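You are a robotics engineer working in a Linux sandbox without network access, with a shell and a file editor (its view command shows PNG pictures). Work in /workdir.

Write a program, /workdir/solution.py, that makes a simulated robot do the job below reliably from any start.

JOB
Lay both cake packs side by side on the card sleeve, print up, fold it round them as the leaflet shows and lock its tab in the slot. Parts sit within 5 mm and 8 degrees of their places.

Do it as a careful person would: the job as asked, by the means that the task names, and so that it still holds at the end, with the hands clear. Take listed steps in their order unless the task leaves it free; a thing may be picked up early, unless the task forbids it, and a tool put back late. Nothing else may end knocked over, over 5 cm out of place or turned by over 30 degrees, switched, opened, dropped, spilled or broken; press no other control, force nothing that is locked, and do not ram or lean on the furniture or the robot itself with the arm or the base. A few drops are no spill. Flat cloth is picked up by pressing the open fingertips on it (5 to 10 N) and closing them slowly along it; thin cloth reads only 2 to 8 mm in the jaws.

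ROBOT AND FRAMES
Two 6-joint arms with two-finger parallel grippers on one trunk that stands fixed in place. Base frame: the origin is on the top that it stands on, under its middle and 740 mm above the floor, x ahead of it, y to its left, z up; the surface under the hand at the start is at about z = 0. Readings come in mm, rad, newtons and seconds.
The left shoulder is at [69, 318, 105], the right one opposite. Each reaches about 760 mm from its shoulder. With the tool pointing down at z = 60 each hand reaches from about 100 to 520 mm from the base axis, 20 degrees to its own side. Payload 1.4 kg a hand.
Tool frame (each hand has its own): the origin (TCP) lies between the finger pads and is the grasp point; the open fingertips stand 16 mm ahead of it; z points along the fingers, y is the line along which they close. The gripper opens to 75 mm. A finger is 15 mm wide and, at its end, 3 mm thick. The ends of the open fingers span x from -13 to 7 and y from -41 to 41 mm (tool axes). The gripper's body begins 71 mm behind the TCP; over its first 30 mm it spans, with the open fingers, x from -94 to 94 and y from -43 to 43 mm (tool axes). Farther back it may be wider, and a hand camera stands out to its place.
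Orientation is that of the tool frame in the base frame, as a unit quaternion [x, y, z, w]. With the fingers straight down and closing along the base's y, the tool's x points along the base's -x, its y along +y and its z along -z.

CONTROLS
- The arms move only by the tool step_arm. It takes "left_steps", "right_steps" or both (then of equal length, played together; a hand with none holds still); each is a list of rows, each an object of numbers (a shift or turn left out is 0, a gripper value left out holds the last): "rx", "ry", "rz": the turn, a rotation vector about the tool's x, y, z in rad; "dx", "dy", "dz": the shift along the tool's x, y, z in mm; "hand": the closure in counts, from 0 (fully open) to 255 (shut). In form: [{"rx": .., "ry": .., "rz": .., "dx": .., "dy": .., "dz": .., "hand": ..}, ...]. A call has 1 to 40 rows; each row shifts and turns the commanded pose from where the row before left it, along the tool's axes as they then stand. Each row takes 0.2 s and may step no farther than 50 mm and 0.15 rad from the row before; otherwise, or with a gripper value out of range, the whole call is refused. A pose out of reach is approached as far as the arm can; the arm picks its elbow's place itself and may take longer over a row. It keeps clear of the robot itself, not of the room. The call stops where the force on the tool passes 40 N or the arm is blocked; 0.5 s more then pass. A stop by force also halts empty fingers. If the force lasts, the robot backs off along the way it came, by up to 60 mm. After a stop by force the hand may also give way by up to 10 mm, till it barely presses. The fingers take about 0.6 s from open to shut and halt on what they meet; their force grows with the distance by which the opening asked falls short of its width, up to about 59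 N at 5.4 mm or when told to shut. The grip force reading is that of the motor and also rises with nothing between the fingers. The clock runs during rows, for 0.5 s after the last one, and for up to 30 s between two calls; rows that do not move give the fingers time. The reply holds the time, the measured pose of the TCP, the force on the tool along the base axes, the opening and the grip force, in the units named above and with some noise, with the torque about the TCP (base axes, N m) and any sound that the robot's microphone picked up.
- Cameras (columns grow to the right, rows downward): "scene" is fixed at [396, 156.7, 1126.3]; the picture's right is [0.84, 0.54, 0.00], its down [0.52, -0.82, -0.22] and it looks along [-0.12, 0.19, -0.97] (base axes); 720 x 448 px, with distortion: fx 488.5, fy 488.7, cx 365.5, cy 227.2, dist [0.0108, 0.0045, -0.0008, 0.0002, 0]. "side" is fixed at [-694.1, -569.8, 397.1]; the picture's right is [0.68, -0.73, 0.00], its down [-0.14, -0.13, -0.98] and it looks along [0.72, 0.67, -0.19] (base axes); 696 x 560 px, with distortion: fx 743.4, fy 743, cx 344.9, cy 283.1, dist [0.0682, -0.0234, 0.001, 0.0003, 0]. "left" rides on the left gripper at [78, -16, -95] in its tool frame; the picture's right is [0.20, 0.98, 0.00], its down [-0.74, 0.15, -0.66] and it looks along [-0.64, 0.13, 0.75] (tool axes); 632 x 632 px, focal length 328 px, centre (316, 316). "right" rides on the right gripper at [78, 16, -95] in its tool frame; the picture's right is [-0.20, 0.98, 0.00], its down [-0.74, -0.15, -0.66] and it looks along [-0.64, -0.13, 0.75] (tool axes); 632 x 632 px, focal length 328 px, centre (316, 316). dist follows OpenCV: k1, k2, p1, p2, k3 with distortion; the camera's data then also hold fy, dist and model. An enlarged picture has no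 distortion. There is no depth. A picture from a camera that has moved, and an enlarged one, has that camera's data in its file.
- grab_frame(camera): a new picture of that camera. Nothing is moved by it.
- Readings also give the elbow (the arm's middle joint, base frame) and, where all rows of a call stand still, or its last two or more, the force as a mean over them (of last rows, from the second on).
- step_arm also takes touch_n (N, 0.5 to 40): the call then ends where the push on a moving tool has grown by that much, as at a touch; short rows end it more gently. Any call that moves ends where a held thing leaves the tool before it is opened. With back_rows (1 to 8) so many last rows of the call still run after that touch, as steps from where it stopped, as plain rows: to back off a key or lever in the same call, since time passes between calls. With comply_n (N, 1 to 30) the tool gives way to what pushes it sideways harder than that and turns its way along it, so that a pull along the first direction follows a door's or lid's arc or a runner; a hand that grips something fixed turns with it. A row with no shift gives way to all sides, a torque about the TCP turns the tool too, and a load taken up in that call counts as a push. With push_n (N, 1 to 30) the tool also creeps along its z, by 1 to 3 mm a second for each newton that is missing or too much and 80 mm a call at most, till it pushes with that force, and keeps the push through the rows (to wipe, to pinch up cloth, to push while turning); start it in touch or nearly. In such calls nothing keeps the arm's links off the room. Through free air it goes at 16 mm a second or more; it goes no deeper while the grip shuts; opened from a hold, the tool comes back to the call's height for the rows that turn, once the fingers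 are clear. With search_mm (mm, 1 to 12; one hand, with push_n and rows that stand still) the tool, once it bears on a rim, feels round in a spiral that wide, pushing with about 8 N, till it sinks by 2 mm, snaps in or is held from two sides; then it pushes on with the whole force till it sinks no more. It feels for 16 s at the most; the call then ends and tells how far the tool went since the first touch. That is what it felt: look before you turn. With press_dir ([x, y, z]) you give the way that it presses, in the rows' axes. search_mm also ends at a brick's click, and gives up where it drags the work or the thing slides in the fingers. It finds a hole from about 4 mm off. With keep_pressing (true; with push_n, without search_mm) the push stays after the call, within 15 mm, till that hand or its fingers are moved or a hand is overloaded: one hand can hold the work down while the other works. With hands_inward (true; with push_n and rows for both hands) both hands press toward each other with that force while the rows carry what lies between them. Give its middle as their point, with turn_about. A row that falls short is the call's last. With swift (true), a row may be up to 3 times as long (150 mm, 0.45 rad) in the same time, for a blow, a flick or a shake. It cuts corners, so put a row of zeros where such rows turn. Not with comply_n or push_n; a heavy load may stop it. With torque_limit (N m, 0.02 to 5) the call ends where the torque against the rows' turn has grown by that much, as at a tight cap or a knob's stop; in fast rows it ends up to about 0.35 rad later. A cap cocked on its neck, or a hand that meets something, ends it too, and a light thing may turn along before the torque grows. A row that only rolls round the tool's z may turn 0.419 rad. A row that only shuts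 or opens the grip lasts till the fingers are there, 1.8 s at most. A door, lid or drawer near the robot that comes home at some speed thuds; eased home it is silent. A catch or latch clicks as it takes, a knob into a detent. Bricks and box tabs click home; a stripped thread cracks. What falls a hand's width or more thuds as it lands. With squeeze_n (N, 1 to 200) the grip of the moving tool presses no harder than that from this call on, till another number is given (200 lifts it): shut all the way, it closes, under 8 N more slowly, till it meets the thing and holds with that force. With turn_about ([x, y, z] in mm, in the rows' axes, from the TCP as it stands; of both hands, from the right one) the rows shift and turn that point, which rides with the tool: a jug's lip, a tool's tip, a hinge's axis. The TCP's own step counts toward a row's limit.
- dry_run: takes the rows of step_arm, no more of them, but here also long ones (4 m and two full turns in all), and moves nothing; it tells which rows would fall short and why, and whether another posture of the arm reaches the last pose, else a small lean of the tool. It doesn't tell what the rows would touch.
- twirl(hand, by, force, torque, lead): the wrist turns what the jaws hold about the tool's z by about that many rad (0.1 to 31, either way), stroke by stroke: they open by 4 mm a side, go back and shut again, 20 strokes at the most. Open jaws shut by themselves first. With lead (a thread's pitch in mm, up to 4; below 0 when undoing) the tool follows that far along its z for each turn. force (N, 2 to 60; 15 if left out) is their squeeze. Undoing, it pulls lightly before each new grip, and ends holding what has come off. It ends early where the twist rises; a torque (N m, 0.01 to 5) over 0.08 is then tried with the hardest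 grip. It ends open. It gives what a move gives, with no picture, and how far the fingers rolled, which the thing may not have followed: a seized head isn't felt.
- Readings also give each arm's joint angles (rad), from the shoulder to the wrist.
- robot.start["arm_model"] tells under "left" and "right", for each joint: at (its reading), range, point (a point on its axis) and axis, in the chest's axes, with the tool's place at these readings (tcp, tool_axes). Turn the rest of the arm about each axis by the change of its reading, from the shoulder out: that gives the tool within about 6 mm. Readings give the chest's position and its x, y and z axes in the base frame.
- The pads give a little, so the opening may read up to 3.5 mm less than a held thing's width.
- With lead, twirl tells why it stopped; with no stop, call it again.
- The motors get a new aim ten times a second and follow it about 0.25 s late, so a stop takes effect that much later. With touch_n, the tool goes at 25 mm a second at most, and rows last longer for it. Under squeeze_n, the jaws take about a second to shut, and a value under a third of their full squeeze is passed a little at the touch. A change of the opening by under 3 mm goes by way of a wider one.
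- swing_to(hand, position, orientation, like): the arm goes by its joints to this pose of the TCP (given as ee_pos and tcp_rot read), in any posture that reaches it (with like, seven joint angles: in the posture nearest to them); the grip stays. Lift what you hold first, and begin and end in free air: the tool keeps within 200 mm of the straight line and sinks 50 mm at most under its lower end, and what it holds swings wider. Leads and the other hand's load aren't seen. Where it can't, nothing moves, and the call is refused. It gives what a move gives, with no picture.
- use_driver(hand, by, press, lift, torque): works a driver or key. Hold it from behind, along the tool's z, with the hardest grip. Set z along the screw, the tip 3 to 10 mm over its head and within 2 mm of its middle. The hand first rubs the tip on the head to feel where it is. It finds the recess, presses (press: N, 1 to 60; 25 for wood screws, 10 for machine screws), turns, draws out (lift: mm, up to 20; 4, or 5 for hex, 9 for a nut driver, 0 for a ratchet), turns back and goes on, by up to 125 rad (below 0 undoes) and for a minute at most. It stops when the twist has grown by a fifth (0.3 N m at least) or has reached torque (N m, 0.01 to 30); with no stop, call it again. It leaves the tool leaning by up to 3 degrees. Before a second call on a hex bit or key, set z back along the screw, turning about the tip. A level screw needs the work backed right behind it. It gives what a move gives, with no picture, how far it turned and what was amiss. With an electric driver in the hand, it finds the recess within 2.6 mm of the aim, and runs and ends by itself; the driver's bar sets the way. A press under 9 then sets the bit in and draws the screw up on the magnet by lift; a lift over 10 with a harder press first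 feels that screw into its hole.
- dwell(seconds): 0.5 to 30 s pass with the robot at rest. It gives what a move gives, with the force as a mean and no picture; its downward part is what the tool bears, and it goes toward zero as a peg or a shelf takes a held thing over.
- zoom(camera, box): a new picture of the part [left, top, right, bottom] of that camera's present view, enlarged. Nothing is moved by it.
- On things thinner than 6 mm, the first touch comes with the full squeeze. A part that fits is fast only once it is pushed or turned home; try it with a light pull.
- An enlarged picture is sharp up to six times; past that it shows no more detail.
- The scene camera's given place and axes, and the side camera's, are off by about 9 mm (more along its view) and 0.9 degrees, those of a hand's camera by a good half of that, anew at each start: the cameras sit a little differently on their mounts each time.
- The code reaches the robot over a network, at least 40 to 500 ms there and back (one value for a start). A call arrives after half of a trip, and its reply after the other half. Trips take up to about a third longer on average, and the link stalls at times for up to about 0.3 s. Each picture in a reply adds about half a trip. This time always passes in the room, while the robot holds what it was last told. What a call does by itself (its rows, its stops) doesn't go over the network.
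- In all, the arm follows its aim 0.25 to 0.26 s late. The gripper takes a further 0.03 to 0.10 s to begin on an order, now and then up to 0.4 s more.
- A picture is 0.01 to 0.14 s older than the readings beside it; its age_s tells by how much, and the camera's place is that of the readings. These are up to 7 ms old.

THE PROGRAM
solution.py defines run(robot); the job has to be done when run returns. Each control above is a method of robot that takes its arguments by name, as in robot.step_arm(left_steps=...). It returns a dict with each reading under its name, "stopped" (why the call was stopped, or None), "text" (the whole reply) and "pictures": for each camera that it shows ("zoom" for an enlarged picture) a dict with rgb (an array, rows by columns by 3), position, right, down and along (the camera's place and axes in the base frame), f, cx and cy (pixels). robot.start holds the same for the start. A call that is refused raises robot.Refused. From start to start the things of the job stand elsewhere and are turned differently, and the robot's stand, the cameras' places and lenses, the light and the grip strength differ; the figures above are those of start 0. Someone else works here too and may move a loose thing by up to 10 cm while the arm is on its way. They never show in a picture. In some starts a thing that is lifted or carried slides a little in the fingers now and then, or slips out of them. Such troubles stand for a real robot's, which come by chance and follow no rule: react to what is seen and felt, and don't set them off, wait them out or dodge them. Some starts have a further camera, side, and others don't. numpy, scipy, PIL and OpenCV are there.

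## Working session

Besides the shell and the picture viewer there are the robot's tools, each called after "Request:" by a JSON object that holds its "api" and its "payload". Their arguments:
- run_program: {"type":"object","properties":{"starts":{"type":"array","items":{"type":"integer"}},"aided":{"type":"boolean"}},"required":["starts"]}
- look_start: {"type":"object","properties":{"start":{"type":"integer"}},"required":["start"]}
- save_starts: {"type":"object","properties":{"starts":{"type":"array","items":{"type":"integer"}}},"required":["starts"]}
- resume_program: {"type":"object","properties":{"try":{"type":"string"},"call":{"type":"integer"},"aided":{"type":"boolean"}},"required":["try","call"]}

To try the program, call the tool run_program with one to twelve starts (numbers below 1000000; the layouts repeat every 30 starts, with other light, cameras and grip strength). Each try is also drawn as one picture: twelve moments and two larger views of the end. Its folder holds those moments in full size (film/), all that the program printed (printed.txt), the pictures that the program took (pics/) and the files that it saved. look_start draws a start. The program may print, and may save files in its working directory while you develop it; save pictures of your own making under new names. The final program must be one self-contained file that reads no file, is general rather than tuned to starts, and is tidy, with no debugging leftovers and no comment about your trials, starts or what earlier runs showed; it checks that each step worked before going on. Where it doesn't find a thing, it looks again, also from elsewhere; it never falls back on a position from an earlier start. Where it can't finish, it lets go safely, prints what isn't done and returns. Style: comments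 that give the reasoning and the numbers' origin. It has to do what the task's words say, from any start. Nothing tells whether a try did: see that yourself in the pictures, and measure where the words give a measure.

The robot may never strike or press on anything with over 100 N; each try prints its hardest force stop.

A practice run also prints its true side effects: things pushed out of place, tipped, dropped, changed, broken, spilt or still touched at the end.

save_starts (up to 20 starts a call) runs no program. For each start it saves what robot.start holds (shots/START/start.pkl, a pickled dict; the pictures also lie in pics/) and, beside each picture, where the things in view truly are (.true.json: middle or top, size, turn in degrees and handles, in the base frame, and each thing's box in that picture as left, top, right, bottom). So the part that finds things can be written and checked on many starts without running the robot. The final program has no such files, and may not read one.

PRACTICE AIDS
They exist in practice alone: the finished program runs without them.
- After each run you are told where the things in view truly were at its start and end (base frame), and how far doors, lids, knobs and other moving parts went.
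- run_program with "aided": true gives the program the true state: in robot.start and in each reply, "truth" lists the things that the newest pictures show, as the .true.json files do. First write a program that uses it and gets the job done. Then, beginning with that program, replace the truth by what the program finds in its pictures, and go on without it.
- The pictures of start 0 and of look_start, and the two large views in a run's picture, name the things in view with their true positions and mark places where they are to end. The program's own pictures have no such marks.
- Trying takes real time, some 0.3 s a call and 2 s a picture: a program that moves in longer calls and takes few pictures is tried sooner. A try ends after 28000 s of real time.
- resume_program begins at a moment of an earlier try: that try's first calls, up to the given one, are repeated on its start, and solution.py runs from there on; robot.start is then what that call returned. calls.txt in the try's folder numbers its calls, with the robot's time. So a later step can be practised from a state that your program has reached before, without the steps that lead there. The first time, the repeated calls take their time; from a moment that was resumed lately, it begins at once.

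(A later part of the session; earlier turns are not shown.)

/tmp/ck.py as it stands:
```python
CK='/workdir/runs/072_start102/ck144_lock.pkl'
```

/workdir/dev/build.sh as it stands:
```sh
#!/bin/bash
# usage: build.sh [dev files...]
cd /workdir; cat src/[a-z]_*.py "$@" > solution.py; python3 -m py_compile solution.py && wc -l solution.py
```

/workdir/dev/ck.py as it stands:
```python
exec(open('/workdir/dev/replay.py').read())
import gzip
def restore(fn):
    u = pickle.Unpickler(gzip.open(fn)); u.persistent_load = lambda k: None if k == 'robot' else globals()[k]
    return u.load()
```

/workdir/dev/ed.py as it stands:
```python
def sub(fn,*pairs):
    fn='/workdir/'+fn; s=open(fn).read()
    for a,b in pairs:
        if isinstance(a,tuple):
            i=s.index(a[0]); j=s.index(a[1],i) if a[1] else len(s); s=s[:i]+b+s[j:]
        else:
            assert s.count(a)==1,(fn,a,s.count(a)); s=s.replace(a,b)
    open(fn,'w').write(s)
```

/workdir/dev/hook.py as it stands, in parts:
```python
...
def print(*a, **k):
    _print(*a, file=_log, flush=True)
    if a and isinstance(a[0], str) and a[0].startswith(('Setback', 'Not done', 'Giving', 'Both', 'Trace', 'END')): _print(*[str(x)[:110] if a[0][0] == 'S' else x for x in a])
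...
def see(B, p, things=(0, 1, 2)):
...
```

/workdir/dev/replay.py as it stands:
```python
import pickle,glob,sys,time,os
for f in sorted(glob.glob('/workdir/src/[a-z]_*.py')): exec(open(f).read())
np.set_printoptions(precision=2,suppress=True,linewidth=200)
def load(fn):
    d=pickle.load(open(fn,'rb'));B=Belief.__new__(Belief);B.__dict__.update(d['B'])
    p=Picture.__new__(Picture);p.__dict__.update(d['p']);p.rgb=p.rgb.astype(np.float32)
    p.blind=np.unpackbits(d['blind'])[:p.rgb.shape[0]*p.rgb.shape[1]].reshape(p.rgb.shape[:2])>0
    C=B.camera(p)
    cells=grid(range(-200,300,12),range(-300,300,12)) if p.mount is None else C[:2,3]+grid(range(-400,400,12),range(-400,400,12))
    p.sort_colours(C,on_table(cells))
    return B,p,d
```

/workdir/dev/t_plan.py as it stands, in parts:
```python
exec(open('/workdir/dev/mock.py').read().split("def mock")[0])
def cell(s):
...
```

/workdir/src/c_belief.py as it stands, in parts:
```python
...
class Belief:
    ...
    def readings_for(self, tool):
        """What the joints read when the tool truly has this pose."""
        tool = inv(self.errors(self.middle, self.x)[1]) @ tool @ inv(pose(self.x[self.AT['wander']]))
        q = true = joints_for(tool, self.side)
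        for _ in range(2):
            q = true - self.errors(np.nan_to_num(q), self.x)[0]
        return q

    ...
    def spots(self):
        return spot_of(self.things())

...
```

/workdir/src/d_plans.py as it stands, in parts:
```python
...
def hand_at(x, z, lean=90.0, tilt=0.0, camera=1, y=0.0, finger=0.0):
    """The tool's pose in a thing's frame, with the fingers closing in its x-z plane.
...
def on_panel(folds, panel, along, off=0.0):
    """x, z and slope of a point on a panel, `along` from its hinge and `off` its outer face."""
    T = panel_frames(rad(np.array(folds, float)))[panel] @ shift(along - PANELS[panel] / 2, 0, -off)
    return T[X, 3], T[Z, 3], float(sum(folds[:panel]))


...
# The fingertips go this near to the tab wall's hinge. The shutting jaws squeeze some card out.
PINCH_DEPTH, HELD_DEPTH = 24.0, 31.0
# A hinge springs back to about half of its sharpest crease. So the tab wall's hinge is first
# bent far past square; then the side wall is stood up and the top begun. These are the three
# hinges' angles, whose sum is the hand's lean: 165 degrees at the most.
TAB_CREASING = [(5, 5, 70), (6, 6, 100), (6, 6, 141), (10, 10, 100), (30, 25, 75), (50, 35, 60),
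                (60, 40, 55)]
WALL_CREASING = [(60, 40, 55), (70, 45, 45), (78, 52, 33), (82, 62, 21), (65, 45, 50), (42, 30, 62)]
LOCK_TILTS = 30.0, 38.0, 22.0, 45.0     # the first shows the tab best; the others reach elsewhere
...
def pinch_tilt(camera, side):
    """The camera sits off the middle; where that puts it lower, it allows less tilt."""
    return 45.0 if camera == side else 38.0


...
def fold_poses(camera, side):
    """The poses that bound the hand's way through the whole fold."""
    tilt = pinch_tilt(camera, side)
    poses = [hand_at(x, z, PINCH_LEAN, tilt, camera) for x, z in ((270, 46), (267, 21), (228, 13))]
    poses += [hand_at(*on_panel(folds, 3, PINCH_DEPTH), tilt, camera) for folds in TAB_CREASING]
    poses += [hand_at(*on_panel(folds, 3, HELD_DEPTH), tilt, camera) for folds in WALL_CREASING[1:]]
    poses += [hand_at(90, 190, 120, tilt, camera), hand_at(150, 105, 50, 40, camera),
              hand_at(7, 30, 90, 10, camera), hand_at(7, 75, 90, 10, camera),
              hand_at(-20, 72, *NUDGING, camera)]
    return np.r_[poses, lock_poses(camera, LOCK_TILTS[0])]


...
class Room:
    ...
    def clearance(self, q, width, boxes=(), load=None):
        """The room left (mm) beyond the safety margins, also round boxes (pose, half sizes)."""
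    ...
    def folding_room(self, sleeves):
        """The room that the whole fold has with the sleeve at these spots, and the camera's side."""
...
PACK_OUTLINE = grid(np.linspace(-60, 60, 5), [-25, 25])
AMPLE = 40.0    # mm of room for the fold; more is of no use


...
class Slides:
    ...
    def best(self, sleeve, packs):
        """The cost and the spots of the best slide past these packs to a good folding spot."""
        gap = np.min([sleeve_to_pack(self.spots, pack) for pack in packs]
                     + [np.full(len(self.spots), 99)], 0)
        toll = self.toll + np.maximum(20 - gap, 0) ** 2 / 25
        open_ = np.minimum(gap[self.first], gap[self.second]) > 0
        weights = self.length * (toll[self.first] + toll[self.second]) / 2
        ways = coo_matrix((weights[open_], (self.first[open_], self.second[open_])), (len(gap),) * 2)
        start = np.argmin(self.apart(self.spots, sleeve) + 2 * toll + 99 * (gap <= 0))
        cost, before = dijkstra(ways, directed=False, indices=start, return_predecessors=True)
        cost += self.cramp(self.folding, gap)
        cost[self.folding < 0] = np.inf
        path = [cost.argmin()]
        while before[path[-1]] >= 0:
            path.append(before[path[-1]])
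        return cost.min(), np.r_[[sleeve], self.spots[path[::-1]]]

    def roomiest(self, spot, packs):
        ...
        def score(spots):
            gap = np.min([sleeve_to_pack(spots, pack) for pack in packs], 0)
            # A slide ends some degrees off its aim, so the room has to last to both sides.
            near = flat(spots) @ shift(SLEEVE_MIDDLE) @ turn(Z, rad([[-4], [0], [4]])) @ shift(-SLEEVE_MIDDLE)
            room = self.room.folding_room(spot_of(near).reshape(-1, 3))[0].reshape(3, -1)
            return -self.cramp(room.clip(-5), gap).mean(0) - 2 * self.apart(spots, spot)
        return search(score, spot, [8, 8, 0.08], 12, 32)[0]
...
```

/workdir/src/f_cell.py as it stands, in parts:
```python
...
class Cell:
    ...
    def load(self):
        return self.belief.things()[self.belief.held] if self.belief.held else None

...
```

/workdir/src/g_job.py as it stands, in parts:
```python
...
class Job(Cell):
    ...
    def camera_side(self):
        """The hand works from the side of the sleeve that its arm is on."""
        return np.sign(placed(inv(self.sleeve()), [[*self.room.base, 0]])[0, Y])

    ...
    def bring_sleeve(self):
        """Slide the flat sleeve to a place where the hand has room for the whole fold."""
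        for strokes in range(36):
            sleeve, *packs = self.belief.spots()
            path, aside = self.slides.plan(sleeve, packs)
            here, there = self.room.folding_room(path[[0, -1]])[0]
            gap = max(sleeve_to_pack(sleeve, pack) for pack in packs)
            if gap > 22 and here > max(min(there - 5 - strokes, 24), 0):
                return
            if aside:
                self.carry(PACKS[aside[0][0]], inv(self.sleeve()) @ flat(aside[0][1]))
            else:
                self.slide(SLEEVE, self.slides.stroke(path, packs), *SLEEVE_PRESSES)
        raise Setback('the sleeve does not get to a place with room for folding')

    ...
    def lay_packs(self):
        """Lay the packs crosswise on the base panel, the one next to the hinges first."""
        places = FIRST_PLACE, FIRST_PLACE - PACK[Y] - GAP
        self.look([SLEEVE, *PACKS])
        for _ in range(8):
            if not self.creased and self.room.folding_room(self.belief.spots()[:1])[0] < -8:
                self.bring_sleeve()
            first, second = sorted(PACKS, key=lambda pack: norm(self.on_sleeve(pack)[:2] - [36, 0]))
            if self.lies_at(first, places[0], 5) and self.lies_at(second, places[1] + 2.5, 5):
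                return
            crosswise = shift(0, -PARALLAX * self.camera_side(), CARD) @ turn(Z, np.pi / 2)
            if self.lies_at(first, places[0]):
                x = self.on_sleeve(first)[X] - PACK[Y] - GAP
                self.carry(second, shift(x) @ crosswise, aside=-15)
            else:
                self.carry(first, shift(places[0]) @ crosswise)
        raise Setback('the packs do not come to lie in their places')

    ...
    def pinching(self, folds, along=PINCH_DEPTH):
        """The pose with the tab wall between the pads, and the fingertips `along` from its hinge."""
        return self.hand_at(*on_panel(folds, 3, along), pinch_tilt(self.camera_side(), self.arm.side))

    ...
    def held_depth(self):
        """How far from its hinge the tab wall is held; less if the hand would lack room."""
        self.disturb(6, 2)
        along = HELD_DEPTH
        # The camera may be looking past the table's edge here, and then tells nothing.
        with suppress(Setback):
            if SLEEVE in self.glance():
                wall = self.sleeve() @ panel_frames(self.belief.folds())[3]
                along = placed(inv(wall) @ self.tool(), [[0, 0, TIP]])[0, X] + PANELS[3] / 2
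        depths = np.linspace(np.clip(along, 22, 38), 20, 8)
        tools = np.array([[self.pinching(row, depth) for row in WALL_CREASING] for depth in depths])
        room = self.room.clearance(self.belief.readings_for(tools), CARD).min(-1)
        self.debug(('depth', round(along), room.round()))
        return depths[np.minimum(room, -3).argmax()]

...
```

```bash
cd /workdir; cat > /tmp/e.py <<'EOF'
import sys; sys.path.insert(0,'/workdir/dev')
from ed import sub
sub('src/d_plans.py',
("(78, 52, 33), (82, 62, 21)","(78, 52, 33), (83, 60, 22)"),
("PINCH_DEPTH, HELD_DEPTH = 24.0, 31.0\n","PINCH_DEPTH, HELD_DEPTH = 24.0, 31.0\nLEAST_DEPTH = 20.0      # to reckon with this one takes less room, and still creases enough\n"),
("3, HELD_DEPTH), tilt","3, LEAST_DEPTH), tilt"),
("        cost[self.folding < 0] = np.inf\n","        cost[self.folding < SCANT] = np.inf\n"),
("AMPLE = 40.0    # mm of room for the fold; more is of no use\n",
 "# mm of room for the fold: more is of no use, and less would use up half of the safety margins.\nAMPLE, SCANT = 40.0, -8.0\n"),
("room.clip(-5), gap","room.clip(SCANT - 2), gap"))
sub('src/g_job.py',
("np.linspace(np.clip(along, 22, 38), 20, 8)","np.linspace(np.clip(along, LEAST_DEPTH, 38), LEAST_DEPTH, 8)"),
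("""            if gap > 22 and here > max(min(there - 5 - strokes, 24), 0):
""","""            # It gets less choosy with each stroke, but uses the safety margins only if it must.
            if gap > 22 and here > np.clip(there - 5 - strokes, np.clip(there - 4, SCANT, 0), 24):
"""),
("self.room.folding_room(self.belief.spots()[:1])[0] < -8:","self.room.folding_room(self.belief.spots()[:1])[0] < SCANT:"))
EOF
python3 /tmp/e.py; echo 12 15 25 1 20 6 | xargs -P 2 -n 3 python3 dev/t_plan.py | cut -c1-70; sed -n 346,410p src/d_plans.py
```

```text
1 room [-35.  12.] len 714 park [('480', '8')] 1.6s
12 room [-13.   9.] len 718 park [('540', '40')] 1.7s
20 room [-12.  27.] len 486 park [('460', '12')] 1.5s
15 room [-23.   5.] len 523 park [('560', '44')] 1.6s
25 room [-29.  14.] len 1111 park [('360', '8')] 3.4s
6 room [-38.  15.] len 493 park [('440', '20'), ('440', '4')] 5.2s
        room = self.room
        radius, angle, skew = grid(np.arange(200, 600, 20), rad(np.arange(-180, 180, 4)),
                                   rad([-45, 0, 45, 90])).T
        spots = np.c_[room.base + radius[:, None] * np.c_[np.cos(angle), np.sin(angle)], angle + skew]
        spots = spots[room.resting_room(spots, other) > 5]
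        spots = spots[sleeve_to_pack(path[:, None], spots).min(0) > 22]
        free = np.min([room.upright_room(spots), room.resting_room(spots, other) + 10,
                       sleeve_to_pack(path[:, None], spots).min(0) - 12], 0)
        # The strait between the arm's base and the mast is hard to pass with a pack.
        behind = (spots[:, X] < 90) & (spots[:, Y] * room.side < 300)
        cost = (norm(spots[:, :2] - pack[:2], axis=-1) / 2 + 20 * np.maximum(25 - free, 0) + 600 * behind
                + 2 * np.maximum(norm(spots[:, :2] - room.base, axis=-1) - 460, 0))
        best = [i for i in np.argsort(cost) if free[i] > 0][:120]
        if not best:
            return np.inf, pack
        # Unless one grip serves at both ends, the pack has to be dragged out first.
        ends = flat(spots[best]) @ turn(Z, rad([[0], [180]]))
        both = np.minimum(room.gripping_room(flat(pack), GRIPS), room.gripping_room(ends, GRIPS).max(0))
        cost = cost[best] + 30 * (10 - (both - 3 * AWKWARD).max(-1)).clip(0, 20)
        return cost.min(), spots[best[cost.argmin()]]

    def plan(self, sleeve, packs):
        """The sleeve's path, and the packs (number, spot) that have to make way first."""
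        best = np.inf, None, None, None
        for away in ([], [0], [1], [0, 1], [1, 0]):
            cost, path = self.best(sleeve, [packs[i] for i in (0, 1) if i not in away])
            # Even at best, setting a pack aside is as much trouble as 350 mm of sliding.
            cost, spots = cost + 350 * len(away), list(packs)
            for i in away:
                if cost < best[0]:
                    trouble, spots[i] = self.parking(packs[i], spots[1 - i], path)
                    cost += trouble
            if cost < best[0]:
                best = cost, path, spots, away
        cost, path, spots, away = best
        if path is None:
            raise Setback('there is no way to bring the sleeve to a place with room for folding')
        return np.r_[path[:-1], [self.roomiest(path[-1], spots)]], [(i, spots[i]) for i in away]

    def stroke(self, path, packs):
        """The spots through which the fingers lead the sleeve along the first part of a path."""
        middles = spot_of(flat(path) @ shift(SLEEVE_MIDDLE))
        middles[:, 2] = np.unwrap(middles[:, 2])
        middles = np.r_[middles[:1], between(middles, [5, 5, 0.035])]
        for _ in range(25):
            middles[1:-1] = (middles[:-2] + middles[1:-1] + middles[2:]) / 3
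        # The card slips under the fingers, so it is looked at again after 16 cm or 35 degrees.
        steps = np.diff(middles, axis=0, prepend=middles[:1])
        gone, turned = np.cumsum(norm(steps[:, :2], axis=-1)), np.cumsum(np.abs(steps[:, 2]))
        last = np.flatnonzero((np.hypot(gone, 155 * turned) < 160) & (turned < 0.62))[-1]
        middles = middles[None, :last + 1]
        # Pressed down, it turns only while it slides, by some 2.5 mm for each degree. Where the
        # path gives less, it is led round a small loop meanwhile, to the side that has room.
        if gone[last] < 140 * turned[last]:
            rows = np.linspace(0, last, 20)
            middles = np.stack([np.interp(rows, range(last + 1), column) for column in middles[0].T], -1)
            angle = rad(np.arange(0, 360, 45)[:, None] + np.linspace(0, 360, len(rows)))
            loops = (9 + 16 * turned[last]) * np.stack([np.cos(angle), np.sin(angle), 0 * angle], -1)
            middles = middles + loops - loops[:, :1]
        spots = spot_of(flat(middles) @ shift(-SLEEVE_MIDDLE))
        hand = self.room.room_for(flat(spots)[..., None, :, :] @ SLEEVE_PRESSES[0][:36], OPEN).max(-1)
        free = np.min([self.lying_room(spots), hand - 25,
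                       *(sleeve_to_pack(spots, pack) - 5 for pack in packs)], 0)
        return spots[np.minimum(free, 20).sum(-1).argmax()]
```

```bash
cd /workdir; grep "^25[6-9] dbg\|^26[0-3] dbg\|^22[0-9] \|^23[0-8] " runs/077_start143/log.txt | grep "T\[" | sed 's/B\[.*T\[/T[/' | cut -c1-150; sed -n 257,264p runs/077_start143/calls.txt; grep -n "'pinched\|< crease\|astride" runs/077_start143/log.txt | cut -c1-200; python3 - <<'EOF'
import cv2,numpy as np
ims=[cv2.resize(cv2.imread(f'/workdir/runs/077_start143/ov{n}.jpg'),(480,480)) for n in (258,261)]
cv2.imwrite('/workdir/dev/m.png',np.hstack(ims))
EOF
```

```text
223 dbg ('creased', (85, 55, 25)) T[446 499 126] tilt1 f[91, 44, 30] P(-20.6,-1.1,22/87 tilt1) P(32.2,0.1,22/90 tilt1)
229 < see_folds T[447 499 126] f[45, 19, 64] P(-20.0,-0.3,22/87) P(32.2,0.1,22/90)
229 < crease T[447 499 126] f[45, 19, 64] P(-20.0,-0.3,22/87) P(32.2,0.1,22/90)
238 dbg square [  2.  -20.6] true [110.6 162.5] T[447 499 125] f[45, 19, 64] P(-19.2,-1.2,22/89) P(33.0,0.1,22/90)
256 dbg tab [-51.8  11.2 -45.8] true [-51.5  10.7] T[447 498 125] f[90, 85, 88] P(-20.6,-1.5,22/90) P(29.4,0.2,22/90)
258 dbg tab [-50.3   8.9 -45.8] true [-49.9   8.6] T[445 500 125] f[90, 86, 90] P(-21.1,-2.3,22/90) P(28.8,-0.7,22/90)
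261 dbg tab [-66.2  12.  -45.8] true [-65.6  11.7] T[437 512 125] f[93, 83, 71] P(-17.0,-1.6,22/91) P(33.0,0.1,22/91)
263 dbg tab [-61.9   9.7 -45.8] true [-61.    9.2] T[437 512 125] f[92, 84, 76] P(-17.0,-1.6,22/91) P(33.0,0.1,22/91)
257 541.3 s step_arm
258 541.6 s grab_frame
259 544.0 s step_arm
260 545.6 s step_arm
261 545.9 s grab_frame
262 548.3 s step_arm
263 548.7 s grab_frame
264 550.2 s step_arm
232:202 dbg ('astride', 62) B[260.4   2.1  27.4] A[277.3   2.2   8.2] w25.6 miss2.6 FNone T[449 504 125] f[0, 0, 8] P(-19.2,-1.2,22/87) P(33.0,0.1,22/90)
234:209 dbg ('astride', 18) B[204.6  -1.3  93.8] A[214.9  -1.3  84.8] w13.7 miss1.6 F[-0.2, 0.4, -0.7] T[453 498 125] f[14, 11, 14] P(-18.6,-0.4,22/87) P(33.8,-0.5,22/90)
235:211 dbg ('pinched', 0) B[208.3  -0.1  89. ] A[209.1  -0.1  88.2] w1.1 miss0.7 FNone T[453 498 125] f[14, 12, 21] P(-19.2,-1.2,22/87) P(33.0,0.1,22/90)
245:229 < crease B[49.5 87.2 79.8] A[ 48.2  22.  116.8] w74.9 miss3.2 FNone T[447 499 126] f[45, 19, 64] P(-20.0,-0.3,22/87) P(32.2,0.1,22/90)
```

View /workdir/dev/m.png

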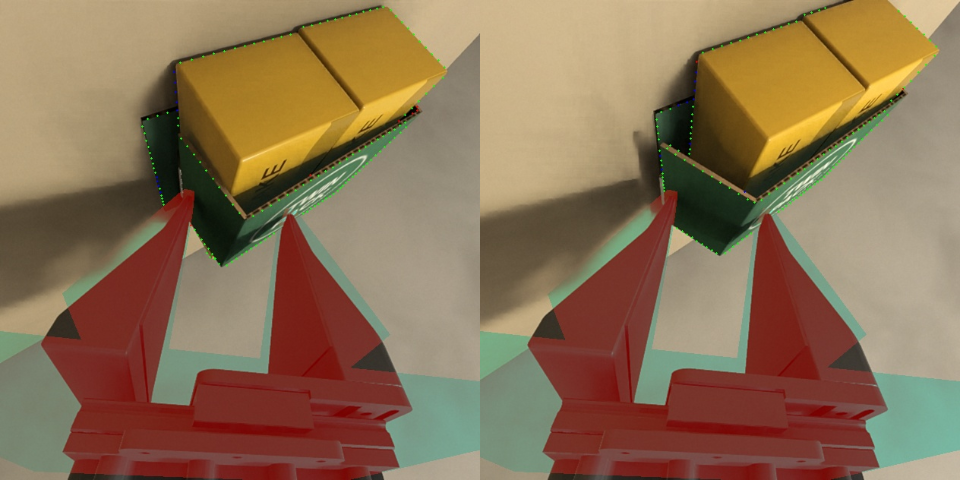

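```bash
cd /workdir; bash dev/build.sh dev/hook.py
```

```text
2345 solution.py
```

Request:
{"api": "run_program", "payload": {"starts": [134,141,165,145,142,144,146,147,148,149], "aided": true}}

```text
start 134: the program ran to its end; ended at 613 s after 365 calls; force stops 0; side effects: none; picture: runs/078_start134/film.png
truly, at the start (base frame, mm): card sleeve middle [101.0, 138.0, 1.0], turned -120.0 degrees; cake pack middle [265.0, 219.0, 20.0], turned -147.0 degrees; cake pack middle [272.0, 417.0, 20.0], turned -161.0 degrees; twin pack leaflet middle [257.0, -39.0, 133.0], turned -138.0 degrees; card sleeve tab wall middle [-16.0, -61.0, 8.0], turned to 20.0 degrees (shut 90.0, open 0.0); card sleeve top panel middle [21.0, 3.0, 1.0], turned to -0.0 degrees (shut 90.0, open 0.0); card sleeve side wall middle [59.0, 67.0, 1.0], turned to -0.0 degrees (shut 90.0, open 0.0)
truly, at the end (base frame, mm): card sleeve middle [385.0, 397.0, 1.0], turned 127.0 degrees; cake pack middle [394.0, 384.0, 22.0], turned 37.0 degrees; cake pack middle [364.0, 424.0, 22.0], turned -143.0 degrees; card sleeve tab wall middle [411.0, 362.0, 23.0], turned to 85.1 degrees (shut 90.0, open 0.0); card sleeve top panel middle [378.0, 406.0, 44.0], turned to 95.4 degrees (shut 90.0, open 0.0); card sleeve side wall middle [347.0, 447.0, 23.0], turned to 84.4 degrees (shut 90.0, open 0.0); twin pack leaflet middle [257.0, -39.0, 133.0], turned -138.0 degrees
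truly, parts that move: card sleeve tab wall turns from 90 (shut) to 0 (open) degrees: 20 at the start, 18.8 to 141.7 on the way, 85.1 at the end; card sleeve top panel turns from 90 (shut) to 0 (open) degrees: -0 at the start, -0.2 to 95.4 on the way, 95.4 at the end; card sleeve side wall turns from 90 (shut) to 0 (open) degrees: -0 at the start, -0.1 to 96.5 on the way, 84.4 at the end
Setback: the hand cannot reach that far
Both packs are in the sleeve, and its tab is locked.
END 365 calls 859s T[385 397 127] f[84, 95, 85] P(-15.8,0.6,22/90) P(34.2,0.5,22/90) | B[385 415 127] f[84 95 84] P(34.4,0.1,22/90) P(-16.3,0.0,22/90)

start 141: the program ran to its end; ended at 570 s after 322 calls; force stops 1, the hardest at 40 N; side effects: none; picture: runs/078_start141/film.png
truly, at the start (base frame, mm): card sleeve middle [134.0, 188.0, 1.0], turned -92.0 degrees; cake pack middle [221.0, 357.0, 20.0], turned 124.0 degrees; cake pack middle [279.0, 547.0, 20.0], turned -89.0 degrees; card sleeve tab wall middle [127.0, -43.0, 8.0], turned to 20.0 degrees (shut 90.0, open 0.0); twin pack leaflet middle [425.0, 227.0, 133.0], turned -94.0 degrees; card sleeve top panel middle [129.0, 31.0, 1.0], turned to -0.0 degrees (shut 90.0, open 0.0)
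truly, at the end (base frame, mm): card sleeve middle [150.0, 619.0, 1.0], turned 176.0 degrees; cake pack middle [166.0, 620.0, 22.0], turned -94.0 degrees; cake pack middle [116.0, 619.0, 22.0], turned -94.0 degrees
truly, parts that move: card sleeve tab wall turns from 90 (shut) to 0 (open) degrees: 20 at the start, 19.5 to 141.2 on the way, 83.9 at the end; card sleeve top panel turns from 90 (shut) to 0 (open) degrees: -0 at the start, -0.3 to 97 on the way, 96.8 at the end; card sleeve side wall turns from 90 (shut) to 0 (open) degrees: -0 at the start, -0.1 to 95.5 on the way, 83 at the end
Setback: stopped in row 31 (left hand): the force on the tool passed its limit at 40 N (the readings are from after the
Setback: the pack slipped out of the fingers
Setback: the card does not stay curled
Both packs are in the sleeve, and its tab is locked.
END 322 calls 764s T[150 619 176] f[83, 97, 84] P(-15.9,-2.1,22/90) P(33.9,2.4,22/90) | B[155 623 177] f[83 97 82] P(34.8,1.3,22/90) P(-14.6,-2.9,22/90)

start 165: the program ran to its end; ended at 386 s after 211 calls; force stops 0; side effects: none; picture: runs/078_start165/film.png
truly, at the start (base frame, mm): card sleeve middle [227.0, 326.0, 1.0], turned -158.0 degrees; cake pack middle [307.0, 492.0, 20.0], turned -89.0 degrees; cake pack middle [528.0, 436.0, 20.0], turned 62.0 degrees; card sleeve side wall middle [151.0, 295.0, 1.0], turned to -0.0 degrees (shut 90.0, open 0.0); card sleeve top panel middle [81.0, 266.0, 1.0], turned to -0.0 degrees (shut 90.0, open 0.0); card sleeve tab wall middle [13.0, 238.0, 8.0], turned to 20.0 degrees (shut 90.0, open 0.0); twin pack leaflet middle [342.0, 126.0, 133.0], turned -136.0 degrees
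truly, at the end (base frame, mm): card sleeve middle [445.0, 528.0, 1.0], turned 140.0 degrees; cake pack middle [459.0, 516.0, 22.0], turned -130.0 degrees; cake pack middle [421.0, 549.0, 22.0], turned 50.0 degrees; card sleeve side wall middle [398.0, 568.0, 23.0], turned to 87.3 degrees (shut 90.0, open 0.0); card sleeve top panel middle [438.0, 534.0, 44.0], turned to 92.6 degrees (shut 90.0, open 0.0); card sleeve tab wall middle [480.0, 499.0, 23.0], turned to 88.4 degrees (shut 90.0, open 0.0); twin pack leaflet middle [342.0, 126.0, 133.0], turned -136.0 degrees
truly, parts that move: card sleeve side wall turns from 90 (shut) to 0 (open) degrees: -0 at the start, -0 to 95.7 on the way, 87.3 at the end; card sleeve top panel turns from 90 (shut) to 0 (open) degrees: -0 at the start, -0 to 92.6 on the way, 92.6 at the end; card sleeve tab wall turns from 90 (shut) to 0 (open) degrees: 20 at the start, 19.8 to 141.2 on the way, 88.4 at the end
Setback: the hand is held back
Both packs are in the sleeve, and its tab is locked.
END 211 calls 540s T[445 528 140] f[87, 93, 88] P(-18.4,0.2,22/90) P(31.9,-0.7,22/90) | B[466 520 140] f[87 93 88] P(-17.6,-0.5,22/90) P(31.8,-0.4,22/90)

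start 145: the program ran to its end; ended at 549 s after 255 calls; force stops 0; side effects: none; picture: runs/078_start145/film.png
truly, at the start (base frame, mm): card sleeve middle [128.0, 188.0, 1.0], turned -169.0 degrees; cake pack middle [286.0, 320.0, 20.0], turned 121.0 degrees; cake pack middle [371.0, 451.0, 20.0], turned 163.0 degrees; twin pack leaflet middle [414.0, 54.0, 133.0], turned -119.0 degrees; card sleeve side wall middle [47.0, 172.0, 1.0], turned to -0.0 degrees (shut 90.0, open 0.0)
truly, at the end (base frame, mm): card sleeve middle [370.0, 427.0, 1.0], turned 115.0 degrees; cake pack middle [378.0, 412.0, 22.0], turned -155.0 degrees; cake pack middle [358.0, 458.0, 22.0], turned -155.0 degrees; card sleeve tab wall middle [389.0, 386.0, 23.0], turned to 84.8 degrees (shut 90.0, open 0.0); card sleeve top panel middle [366.0, 437.0, 44.0], turned to 94.8 degrees (shut 90.0, open 0.0); twin pack leaflet middle [414.0, 54.0, 133.0], turned -119.0 degrees; card sleeve side wall middle [344.0, 484.0, 23.0], turned to 85.1 degrees (shut 90.0, open 0.0)
truly, parts that move: card sleeve side wall turns from 90 (shut) to 0 (open) degrees: -0 at the start, -0.1 to 92.6 on the way, 85.1 at the end; card sleeve top panel turns from 90 (shut) to 0 (open) degrees: -0 at the start, -0.1 to 94.8 on the way, 94.8 at the end; card sleeve tab wall turns from 90 (shut) to 0 (open) degrees: 20 at the start, 19.5 to 140.7 on the way, 84.8 at the end
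Setback: stopped in row 17 (left hand): the held thing left the tool; the commanded pose is now the measured one
Both packs are in the sleeve, and its tab is locked.
END 255 calls 678s T[370 427 115] f[85, 95, 85] P(-17.0,-0.9,22/90) P(33.2,-2.2,22/90) | B[360 423 114] f[84 96 84] P(34.4,-2.3,22/90) P(-16.5,-1.6,22/90)

start 142: the program ran to its end; ended at 531 s after 295 calls; force stops 0; side effects: none; picture: runs/078_start142/film.png
truly, at the start (base frame, mm): card sleeve middle [226.0, 321.0, 1.0], turned 143.0 degrees; cake pack middle [398.0, 350.0, 20.0], turned 122.0 degrees; cake pack middle [343.0, 544.0, 20.0], turned 8.0 degrees; card sleeve tab wall middle [42.0, 461.0, 8.0], turned to 20.0 degrees (shut 90.0, open 0.0); card sleeve top panel middle [100.0, 417.0, 1.0], turned to -0.0 degrees (shut 90.0, open 0.0); card sleeve side wall middle [160.0, 371.0, 1.0], turned to -0.0 degrees (shut 90.0, open 0.0); twin pack leaflet middle [451.0, 51.0, 133.0], turned -139.0 degrees
truly, at the end (base frame, mm): card sleeve middle [435.0, 494.0, 1.0], turned 117.0 degrees; cake pack middle [419.0, 524.0, 22.0], turned -153.0 degrees; cake pack middle [443.0, 480.0, 22.0], turned 27.0 degrees; card sleeve tab wall middle [455.0, 455.0, 23.0], turned to 85.1 degrees (shut 90.0, open 0.0); card sleeve top panel middle [430.0, 504.0, 44.0], turned to 95.0 degrees (shut 90.0, open 0.0); twin pack leaflet middle [451.0, 51.0, 133.0], turned -139.0 degrees; card sleeve side wall middle [407.0, 550.0, 23.0], turned to 84.8 degrees (shut 90.0, open 0.0)
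truly, parts that move: card sleeve tab wall turns from 90 (shut) to 0 (open) degrees: 20 at the start, 19.7 to 142.4 on the way, 85.1 at the end; card sleeve top panel turns from 90 (shut) to 0 (open) degrees: -0 at the start, -0.1 to 95 on the way, 95 at the end; card sleeve side wall turns from 90 (shut) to 0 (open) degrees: -0 at the start, -0 to 95.3 on the way, 84.8 at the end
Both packs are in the sleeve, and its tab is locked.
END 295 calls 719s T[435 494 117] f[85, 95, 85] P(34.0,0.6,22/90) P(-16.1,-0.8,22/90) | B[439 484 118] f[84 95 85] P(34.0,-0.1,22/90) P(-15.7,-1.4,22/90)

start 144: the program ran to its end; ended at 494 s after 280 calls; force stops 0; side effects: none; picture: runs/078_start144/film.png
truly, at the start (base frame, mm): card sleeve middle [239.0, 244.0, 1.0], turned 131.0 degrees; cake pack middle [264.0, 397.0, 20.0], turned -53.0 degrees; cake pack middle [372.0, 430.0, 20.0], turned -41.0 degrees; card sleeve tab wall middle [86.0, 418.0, 8.0], turned to 20.0 degrees (shut 90.0, open 0.0); twin pack leaflet middle [361.0, -6.0, 133.0], turned -145.0 degrees; card sleeve top panel middle [135.0, 362.0, 1.0], turned to -0.0 degrees (shut 90.0, open 0.0); card sleeve side wall middle [184.0, 306.0, 1.0], turned to -0.0 degrees (shut 90.0, open 0.0)
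truly, at the end (base frame, mm): card sleeve middle [452.0, 507.0, 1.0], turned 122.0 degrees; cake pack middle [462.0, 492.0, 22.0], turned 32.0 degrees; cake pack middle [436.0, 535.0, 22.0], turned 32.0 degrees; card sleeve tab wall middle [476.0, 469.0, 23.0], turned to 87.2 degrees (shut 90.0, open 0.0); card sleeve top panel middle [447.0, 515.0, 45.0], turned to 93.2 degrees (shut 90.0, open 0.0); card sleeve side wall middle [419.0, 559.0, 23.0], turned to 86.7 degrees (shut 90.0, open 0.0); twin pack leaflet middle [361.0, -6.0, 133.0], turned -145.0 degrees
truly, parts that move: card sleeve tab wall turns from 90 (shut) to 0 (open) degrees: 20 at the start, 0.1 to 141.3 on the way, 87.2 at the end; card sleeve top panel turns from 90 (shut) to 0 (open) degrees: -0 at the start, -0.1 to 93.2 on the way, 93.2 at the end; card sleeve side wall turns from 90 (shut) to 0 (open) degrees: -0 at the start, -0.1 to 95.7 on the way, 86.7 at the end
Setback: the tab did not lock
Both packs are in the sleeve, and its tab is locked.
END 280 calls 728s T[452 507 122] f[87, 93, 87] P(-18.0,-0.5,22/90) P(32.2,-1.3,22/90) | B[457 506 122] f[85 94 87] P(-17.4,-0.5,22/89) P(32.6,-1.3,22/90)

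start 146: the program ran to its end; ended at 377 s after 209 calls; force stops 0; side effects: none; picture: runs/078_start146/film.png
truly, at the start (base frame, mm): card sleeve middle [254.0, 256.0, 1.0], turned -133.0 degrees; cake pack middle [336.0, 441.0, 20.0], turned -1.0 degrees; cake pack middle [455.0, 540.0, 20.0], turned 152.0 degrees; twin pack leaflet middle [395.0, 62.0, 133.0], turned -121.0 degrees; card sleeve side wall middle [197.0, 196.0, 1.0], turned to -0.0 degrees (shut 90.0, open 0.0); card sleeve top panel middle [145.0, 142.0, 1.0], turned to -0.0 degrees (shut 90.0, open 0.0); card sleeve tab wall middle [95.0, 88.0, 8.0], turned to 20.0 degrees (shut 90.0, open 0.0)
truly, at the end (base frame, mm): card sleeve middle [352.0, 452.0, 1.0], turned 119.0 degrees; cake pack middle [360.0, 435.0, 22.0], turned 29.0 degrees; cake pack middle [337.0, 479.0, 22.0], turned -151.0 degrees; twin pack leaflet middle [395.0, 62.0, 133.0], turned -121.0 degrees; card sleeve tab wall middle [374.0, 413.0, 23.0], turned to 89.5 degrees (shut 90.0, open 0.0); card sleeve top panel middle [348.0, 460.0, 44.0], turned to 91.5 degrees (shut 90.0, open 0.0); card sleeve side wall middle [322.0, 506.0, 23.0], turned to 88.4 degrees (shut 90.0, open 0.0)
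truly, parts that move: card sleeve side wall turns from 90 (shut) to 0 (open) degrees: -0 at the start, -0.1 to 95.3 on the way, 88.4 at the end; card sleeve top panel turns from 90 (shut) to 0 (open) degrees: -0 at the start, -0.1 to 91.5 on the way, 91.5 at the end; card sleeve tab wall turns from 90 (shut) to 0 (open) degrees: 20 at the start, 19.6 to 140.2 on the way, 89.5 at the end
Both packs are in the sleeve, and its tab is locked.
END 209 calls 524s T[352 452 119] f[88, 92, 90] P(-18.7,1.2,22/90) P(30.9,0.0,22/90) | B[357 441 120] f[87 92 89] P(31.6,-0.1,22/90) P(-18.3,0.9,22/90)

start 147: the program ran to its end; ended at 336 s after 166 calls; force stops 0; side effects: none; picture: runs/078_start147/film.png
truly, at the start (base frame, mm): card sleeve middle [234.0, 221.0, 1.0], turned 25.0 degrees; cake pack middle [258.0, 422.0, 20.0], turned -37.0 degrees; cake pack middle [453.0, 461.0, 20.0], turned -9.0 degrees; card sleeve top panel middle [377.0, 288.0, 1.0], turned to -0.0 degrees (shut 90.0, open 0.0); card sleeve side wall middle [309.0, 256.0, 1.0], turned to -0.0 degrees (shut 90.0, open 0.0); card sleeve tab wall middle [443.0, 319.0, 8.0], turned to 20.0 degrees (shut 90.0, open 0.0); twin pack leaflet middle [516.0, 129.0, 133.0], turned -121.0 degrees
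truly, at the end (base frame, mm): card sleeve middle [400.0, 414.0, 1.0], turned 109.0 degrees; cake pack middle [389.0, 443.0, 22.0], turned 19.0 degrees; cake pack middle [406.0, 396.0, 22.0], turned 19.0 degrees; card sleeve tab wall middle [415.0, 371.0, 23.0], turned to 87.1 degrees (shut 90.0, open 0.0); card sleeve top panel middle [397.0, 423.0, 44.0], turned to 93.0 degrees (shut 90.0, open 0.0); twin pack leaflet middle [516.0, 129.0, 133.0], turned -121.0 degrees; card sleeve side wall middle [380.0, 472.0, 23.0], turned to 86.9 degrees (shut 90.0, open 0.0)
truly, parts that move: card sleeve top panel turns from 90 (shut) to 0 (open) degrees: -0 at the start, -0 to 93 on the way, 93 at the end; card sleeve side wall turns from 90 (shut) to 0 (open) degrees: -0 at the start, -0 to 95.4 on the way, 86.9 at the end; card sleeve tab wall turns from 90 (shut) to 0 (open) degrees: 20 at the start, 19.9 to 140.9 on the way, 87.1 at the end
Both packs are in the sleeve, and its tab is locked.
END 166 calls 466s T[400 414 109] f[87, 93, 87] P(31.0,1.0,22/90) P(-19.0,0.2,22/90) | B[400 420 109] f[86 93 87] P(-17.3,0.1,22/90) P(32.3,0.5,22/90)

start 148: the program ran to its end; ended at 999 s after 472 calls; force stops 0; side effects: none; picture: runs/078_start148/film.png
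truly, at the start (base frame, mm): card sleeve middle [269.0, 204.0, 1.0], turned -171.0 degrees; cake pack middle [425.0, 391.0, 20.0], turned -15.0 degrees; cake pack middle [441.0, 572.0, 20.0], turned 146.0 degrees; twin pack leaflet middle [338.0, -20.0, 133.0], turned -142.0 degrees; card sleeve side wall middle [188.0, 191.0, 1.0], turned to -0.0 degrees (shut 90.0, open 0.0); card sleeve top panel middle [113.0, 179.0, 1.0], turned to -0.0 degrees (shut 90.0, open 0.0); card sleeve tab wall middle [41.0, 167.0, 8.0], turned to 20.0 degrees (shut 90.0, open 0.0)
truly, at the end (base frame, mm): card sleeve middle [432.0, 469.0, 1.0], turned 143.0 degrees; cake pack middle [447.0, 458.0, 22.0], turned 52.0 degrees; cake pack middle [406.0, 488.0, 22.0], turned -127.0 degrees; twin pack leaflet middle [338.0, -20.0, 133.0], turned -142.0 degrees; card sleeve side wall middle [367.0, 519.0, 7.0], turned to 15.8 degrees (shut 90.0, open 0.0); card sleeve top panel middle [315.0, 559.0, 42.0], turned to 16.6 degrees (shut 90.0, open 0.0); card sleeve tab wall middle [283.0, 583.0, 91.0], turned to 71.8 degrees (shut 90.0, open 0.0)
truly, parts that move: card sleeve side wall turns from 90 (shut) to 0 (open) degrees: -0 at the start, -0 to 87.1 on the way, 15.8 at the end; card sleeve top panel turns from 90 (shut) to 0 (open) degrees: -0 at the start, -0.4 to 43.3 on the way, 16.6 at the end; card sleeve tab wall turns from 90 (shut) to 0 (open) degrees: 20 at the start, 19.5 to 141.1 on the way, 71.8 at the end
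Setback: the hand cannot reach that far
Setback: the hand cannot reach that far
Setback: the fingers do not hold the tab wall
Setback: the hand cannot reach that far
Setback: the hand cannot reach that far
Setback: the fingers do not hold the tab wall
Setback: the hand cannot reach that far
Setback: the hand cannot reach that far
Setback: the fingers do not hold the tab wall
Setback: the hand cannot reach that far
Giving up, as it kept going wrong. Not done: folding and locking, taking the hand away.
END 472 calls 1221s T[432 469 143] f[16, 17, 72] P(-18.6,-0.2,22/89) P(32.2,0.5,22/90) | B[432 474 143] f[70 45 45] P(-18.6,0.2,22/89) P(32.4,1.2,22/89)

start 149: the program ran to its end; ended at 458 s after 221 calls; force stops 0; side effects: none; picture: runs/078_start149/film.png
truly, at the start (base frame, mm): card sleeve middle [228.0, 286.0, 1.0], turned -135.0 degrees; cake pack middle [390.0, 533.0, 20.0], turned 119.0 degrees; cake pack middle [517.0, 381.0, 20.0], turned 135.0 degrees; twin pack leaflet middle [391.0, 76.0, 133.0], turned -137.0 degrees; card sleeve side wall middle [170.0, 228.0, 1.0], turned to -0.0 degrees (shut 90.0, open 0.0)
truly, at the end (base frame, mm): card sleeve middle [451.0, 526.0, 1.0], turned 128.0 degrees; cake pack middle [429.0, 553.0, 22.0], turned -142.0 degrees; cake pack middle [461.0, 515.0, 22.0], turned -142.0 degrees; card sleeve tab wall middle [479.0, 491.0, 23.0], turned to 83.9 degrees (shut 90.0, open 0.0); card sleeve top panel middle [444.0, 535.0, 44.0], turned to 95.4 degrees (shut 90.0, open 0.0); card sleeve side wall middle [412.0, 575.0, 23.0], turned to 84.5 degrees (shut 90.0, open 0.0); twin pack leaflet middle [391.0, 76.0, 133.0], turned -137.0 degrees
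truly, parts that move: card sleeve side wall turns from 90 (shut) to 0 (open) degrees: -0 at the start, -0 to 93.1 on the way, 84.5 at the end; card sleeve top panel turns from 90 (shut) to 0 (open) degrees: -0 at the start, -0.2 to 95.4 on the way, 95.4 at the end; card sleeve tab wall turns from 90 (shut) to 0 (open) degrees: 20 at the start, 19.7 to 139.9 on the way, 83.9 at the end
Both packs are in the sleeve, and its tab is locked.
END 221 calls 586s T[451 526 128] f[84, 95, 84] P(34.8,0.7,22/90) P(-14.8,-1.1,22/90) | B[464 520 129] f[85 95 84] P(-15.9,-1.4,22/89) P(34.1,0.6,22/90)
```

```bash
cd /workdir; for d in runs/078_*; do echo -n "${d: -3}:$(grep '< crease' $d/log.txt | tail -1 | sed 's/.* f\[\([^]]*\)\].*/\1/' | tr -d ' ') "; done; echo; grep -h "depth" runs/078_*/log.txt | sed 's/B\[.*T\[/T[/; s/array//' | cut -c1-120; grep "^plan" runs/078_start148/log.txt | tail -3 | cut -c1-120; grep -A200 "> lock" runs/078_start148/log.txt | grep "Setback\|dbg\|< let_go" | grep -v astride | sed 's/B\[.*T\[/T[/; s/P(.*//' | head -16;  grep -B6 -A2 "Setback" runs/078_start134/log.txt | cut -c1-160
```

```text
134: 141: 142:46,23,64 144:43,22,63 145:37,29,64 146:40,25,65 147:44,22,64 148: 149:42,26,62 165:44,20,62 
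309 dbg ('depth', 26, ([-69., -67., -64., -62., -60., -57., -55., -52.])) T[391 393 125] f[70, 16, 71] P(-22.4,1.1,22/89
246 dbg ('depth', 31, ([34., 34., 34., 33., 33., 32., 32., 32.])) T[155 618 176] f[74, 13, 70] P(-18.8,-3.3,22/88) P(34.
228 dbg ('depth', 35, ([82., 84., 86., 88., 89., 91., 92., 94.])) T[432 491 117] tilt1 f[75, 13, 69] P(34.9,0.2,22/89 ti
169 dbg ('depth', 37, ([66., 67., 68., 69., 71., 72., 73., 75.])) T[453 505 122] f[72, 13, 71] P(-16.1,0.6,22/89) P(35.5
218 dbg ('depth', 39, ([-10.,  -7.,  -4.,  -2.,   1.,   4.,   6.,   9.])) T[370 427 114] tilt1 f[71, 16, 71] P(-18.8,-0.
174 dbg ('depth', 28, ([-11., -10.,  -8.,  -7.,  -6.,  -5.,  -3.,  -2.])) T[350 453 119] f[77, 12, 68] P(-18.7,1.2,22/89
128 dbg ('depth', 32, ([36., 37., 39., 41., 42., 44., 46., 47.])) T[394 413 110] f[72, 14, 70] P(34.2,0.3,22/90) P(-19.9
295 dbg ('depth', 30, ([-103.,  -98.,  -92.,  -86.,  -80.,  -74.,  -68.,  -62.])) T[411 466 137] f[74, 13, 69] P(-17.7,-
319 dbg ('depth', 24, ([-93., -91., -88., -86., -84., -82., -79., -77.])) T[413 468 137] f[68, 28, 59] P(-17.0,-0.8,22/8
355 dbg ('depth', 25, ([-129., -126., -123., -120., -117., -114., -111., -108.])) T[417 467 137] f[67, 29, 59] P(-17.7,-
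377 dbg ('depth', 24, ([-149., -147., -145., -142., -140., -137., -135., -133.])) T[420 469 138] f[67, 30, 58] P(-17.8,-
414 dbg ('depth', 23, ([-226., -223., -221., -219., -216., -214., -211., -209.])) T[425 468 140] f[64, 32, 58] P(-17.8,-
435 dbg ('depth', 22, ([-262., -259., -257., -255., -253., -251., -250., -248.])) T[429 469 141] f[68, 28, 58] P(-19.2,-
469 dbg ('depth', 28, ([-3616., -3616., -3616., -3616., -3616., -3616., -3616., -3616.])) T[432 470 143] f[66, 29, 59] P
179 dbg ('depth', 34, ([12., 14., 15., 17., 18., 19., 21., 22.])) T[450 524 128] f[71, 14, 72] P(35.4,1.5,22/90) P(-19.2
169 dbg ('depth', 29, ([9., 9., 9., 8., 8., 8., 8., 8.])) T[446 526 139] tilt1 f[75, 13, 69] P(-17.7,0.5,22/88 tilt1) P(
plan [398.9 487.2] 156.0 -> [394.9 469.4] 131.0 room [-117.3   33. ] cam 1.0 len 87 aside []
plan [403.2 476.9] 141.0 -> [396.1 469.1] 131.0 room [-32.2  34. ] cam 1.0 len 26 aside []
plan [394.4 469.2] 134.0 -> [396.1 469.4] 131.0 room [34.2 33.8] cam 1.0 len 11 aside []
287 dbg ('pinched', 0) T[408 468 136] f[18, 12, 20] 
295 dbg ('depth', 30, array([-103.,  -98.,  -92.,  -86.,  -80.,  -74.,  -68.,  -62.])) T[411 466 137] f[74, 13, 69] 
Setback: the hand cannot reach that far
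299 < let_go T[412 467 136] f[36, 13, 73] 
311 dbg ('pinched', 0) T[412 468 136] f[37, 13, 72] 
319 dbg ('depth', 24, array([-93., -91., -88., -86., -84., -82., -79., -77.])) T[413 468 137] f[68, 28, 59] 
Setback: the hand cannot reach that far
323 < let_go T[415 468 137] f[26, 15, 75] 
332 dbg ('pinched', 0) T[415 468 137] f[26, 15, 75] 
Setback: the fingers do not hold the tab wall
334 < let_go T[415 468 137] f[26, 15, 75] 
347 dbg ('pinched', 0) T[416 468 138] f[25, 17, 75] 
355 dbg ('depth', 25, array([-129., -126., -123., -120., -117., -114., -111., -108.])) T[417 467 137] f[67, 29, 59] 
Setback: the hand cannot reach that far
359 < let_go T[419 468 138] f[25, 16, 73] 
369 dbg ('pinched', 0) T[419 468 138] f[25, 17, 73] 
296 settle 1.1 -> 1.1 in 0
299 dbg ('astride', 18) B[203.6  -0.5  94.4] A[214.7  -0.4  84.8] w14.6 miss1.1 F[-0.7, 0.6, 0.0] T[385 397 124] f[16, 11, 24] P(-21.1,0.9,22/88) P(35.5,-1.0,22
301 dbg ('pinched', 0) B[208.1  -0.3  90.1] A[209.4  -0.3  89. ] w1.7 miss0.9 FNone T[386 394 123] f[18, 12, 19] P(-22.5,0.3,22/89) P(30.2,0.6,22/90)
309 see hand [0, 1, 2] ok[0, 1] no[] [63 33  9]/[63 34 11] 0.4s jump[14.2 -3.5 -2. ] B[389 409 126] f[70 16 72] P(31.9,-1.6,22/89) P(-23.0,-0.9,22/88)
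        T[391 393 125] f[70, 16, 71] P(-22.4,1.1,22/89) P(30.8,0.4,22/90)
309 dbg ('depth', 26, array([-69., -67., -64., -62., -60., -57., -55., -52.])) B[ 59.8  -4.  160. ] A[ 60.5  -4.  161.6] w1.7 miss10.0 FNone T[391 393 125] f[70
Setback: the hand cannot reach that far
311 > let_go [733s]
313 < let_go B[-30.8 -30.2 159.7] A[-28.  -30.2 168.8] w9.5 miss2.1 F[-1.5, 0.7, -0.5] T[388 392 126] f[28, 22, 67] P(-23.0,0.7,22/90) P(30.0,0.5,22/91)
```

```bash
cd /workdir; cat > /tmp/t4.py <<'EOF'
exec(open('/workdir/dev/ck.py').read())
np.set_printoptions(precision=2,linewidth=200)
for d,n in (('runs/078_start148',295),('runs/078_start148',435),('runs/078_start134',309),('runs/077_start134',173)):
    c=restore(sorted(glob.glob(d+'/ck*_lock.pkl'))[0])
    print(d,n,'room at lock',c.room.folding_room(c.belief.spots()[:1])[0],c.belief.spots()[0]*[1,1,57.3])
    B,p,dd=load(d+f'/see{n}.pkl'); B.see(p,dd['things']); c.belief=B
    print(' now',c.room.folding_room(c.belief.spots()[:1])[0],B.spots()[0]*[1,1,57.3], 'offs',np.degrees(B.x[:6]-c.room.offsets))
    t0=pinch_tilt(c.camera_side(),c.arm.side)
    if n==295:
        for f in TAB_CREASING[2:]+WALL_CREASING[1:]: print('  ',f,B.readings_for(c.pinching(f,30)))
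    for dl in (0,-8,-16):
        o=[]
        for dt in (-15,-10,-5,0,5,10):
            T=[]
            for f in WALL_CREASING[1:4]:
                x,z,l=on_panel(f,3,30); T.append(c.hand_at(x,z,l+dl,t0+dt))
            o.append(c.room.clearance(B.readings_for(np.array(T)),2).min())
        print('  lean',dl,np.round(o))
EOF
python3 /tmp/t4.py
```

```text
runs/078_start148 295 room at lock [1.42] [405.31 472.25 136.05]
 now [-42.26] [410.79 469.72 136.83] offs [ 0.   -0.29 -0.03  0.01 -0.54  0.38]
   (6, 6, 141) [-0.44  0.24  2.51 -0.5   2.58 -0.64]
   (10, 10, 100) [-0.68 -0.11  2.36  0.1   2.03 -0.28]
   (30, 25, 75) [-0.43 -0.08  2.13  0.4   2.33 -0.21]
   (50, 35, 60) [-0.17  0.15  1.87  0.67  2.66 -0.06]
   (60, 40, 55) [-0.06  0.35  1.69  0.9   2.82  0.08]
   (70, 45, 45) [0.01 0.56 1.46 1.22 2.89 0.32]
   (78, 52, 33) [0.07 0.76 1.23 1.53 2.92 0.57]
   (83, 60, 22) [0.1  0.93 1.04 1.75 2.92 0.74]
   (65, 45, 50) [-0.01  0.5   1.55  1.11  2.89  0.23]
   (42, 30, 62) [-0.3  -0.    1.98  0.56  2.46 -0.12]
  lean 0 [-3616. -3616.  -231.  -102.    41.    33.]
  lean -8 [-3616.  -218.  -107.     9.    74.    67.]
  lean -16 [-223. -112.  -17.   84.   95.   92.]
runs/078_start148 435 room at lock [1.42] [405.31 472.25 136.05]
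 now [-126.22] [429.26 472.58 141.79] offs [ 0.   -0.29  0.19 -0.32 -0.5   0.56]
  lean 0 [-3616. -3616. -3616. -3616.  -128.    33.]
  lean -8 [-3616. -3616. -3616.  -150.    -6.    63.]
  lean -16 [-3616. -3616.  -169.   -43.    75.    94.]
runs/078_start134 309 room at lock [-1.72] [383.82 419.4  124.69]
 now [-68.66] [389.5  408.69 126.28] offs [ 0.   -0.22 -1.26  2.72  0.11 -0.96]
  lean 0 [-246. -199. -146.  -81.    8.    2.]
  lean -8 [-160. -108.  -49.   21.   16.   12.]
  lean -16 [-81. -28.  31.  34.  28.  22.]
runs/077_start134 173 room at lock [31.48] [408.78 431.41 127.74]
 now [0.56] [409.72 431.5  128.98] offs [ 0.    0.77  0.45 -0.19 -0.25 -0.14]
  lean 0 [-282. -209. -129.  -26.   15.    6.]
  lean -8 [-177. -103.  -22.   60.   47.   39.]
  lean -16 [-89. -18.  59.  68.  59.  53.]
```

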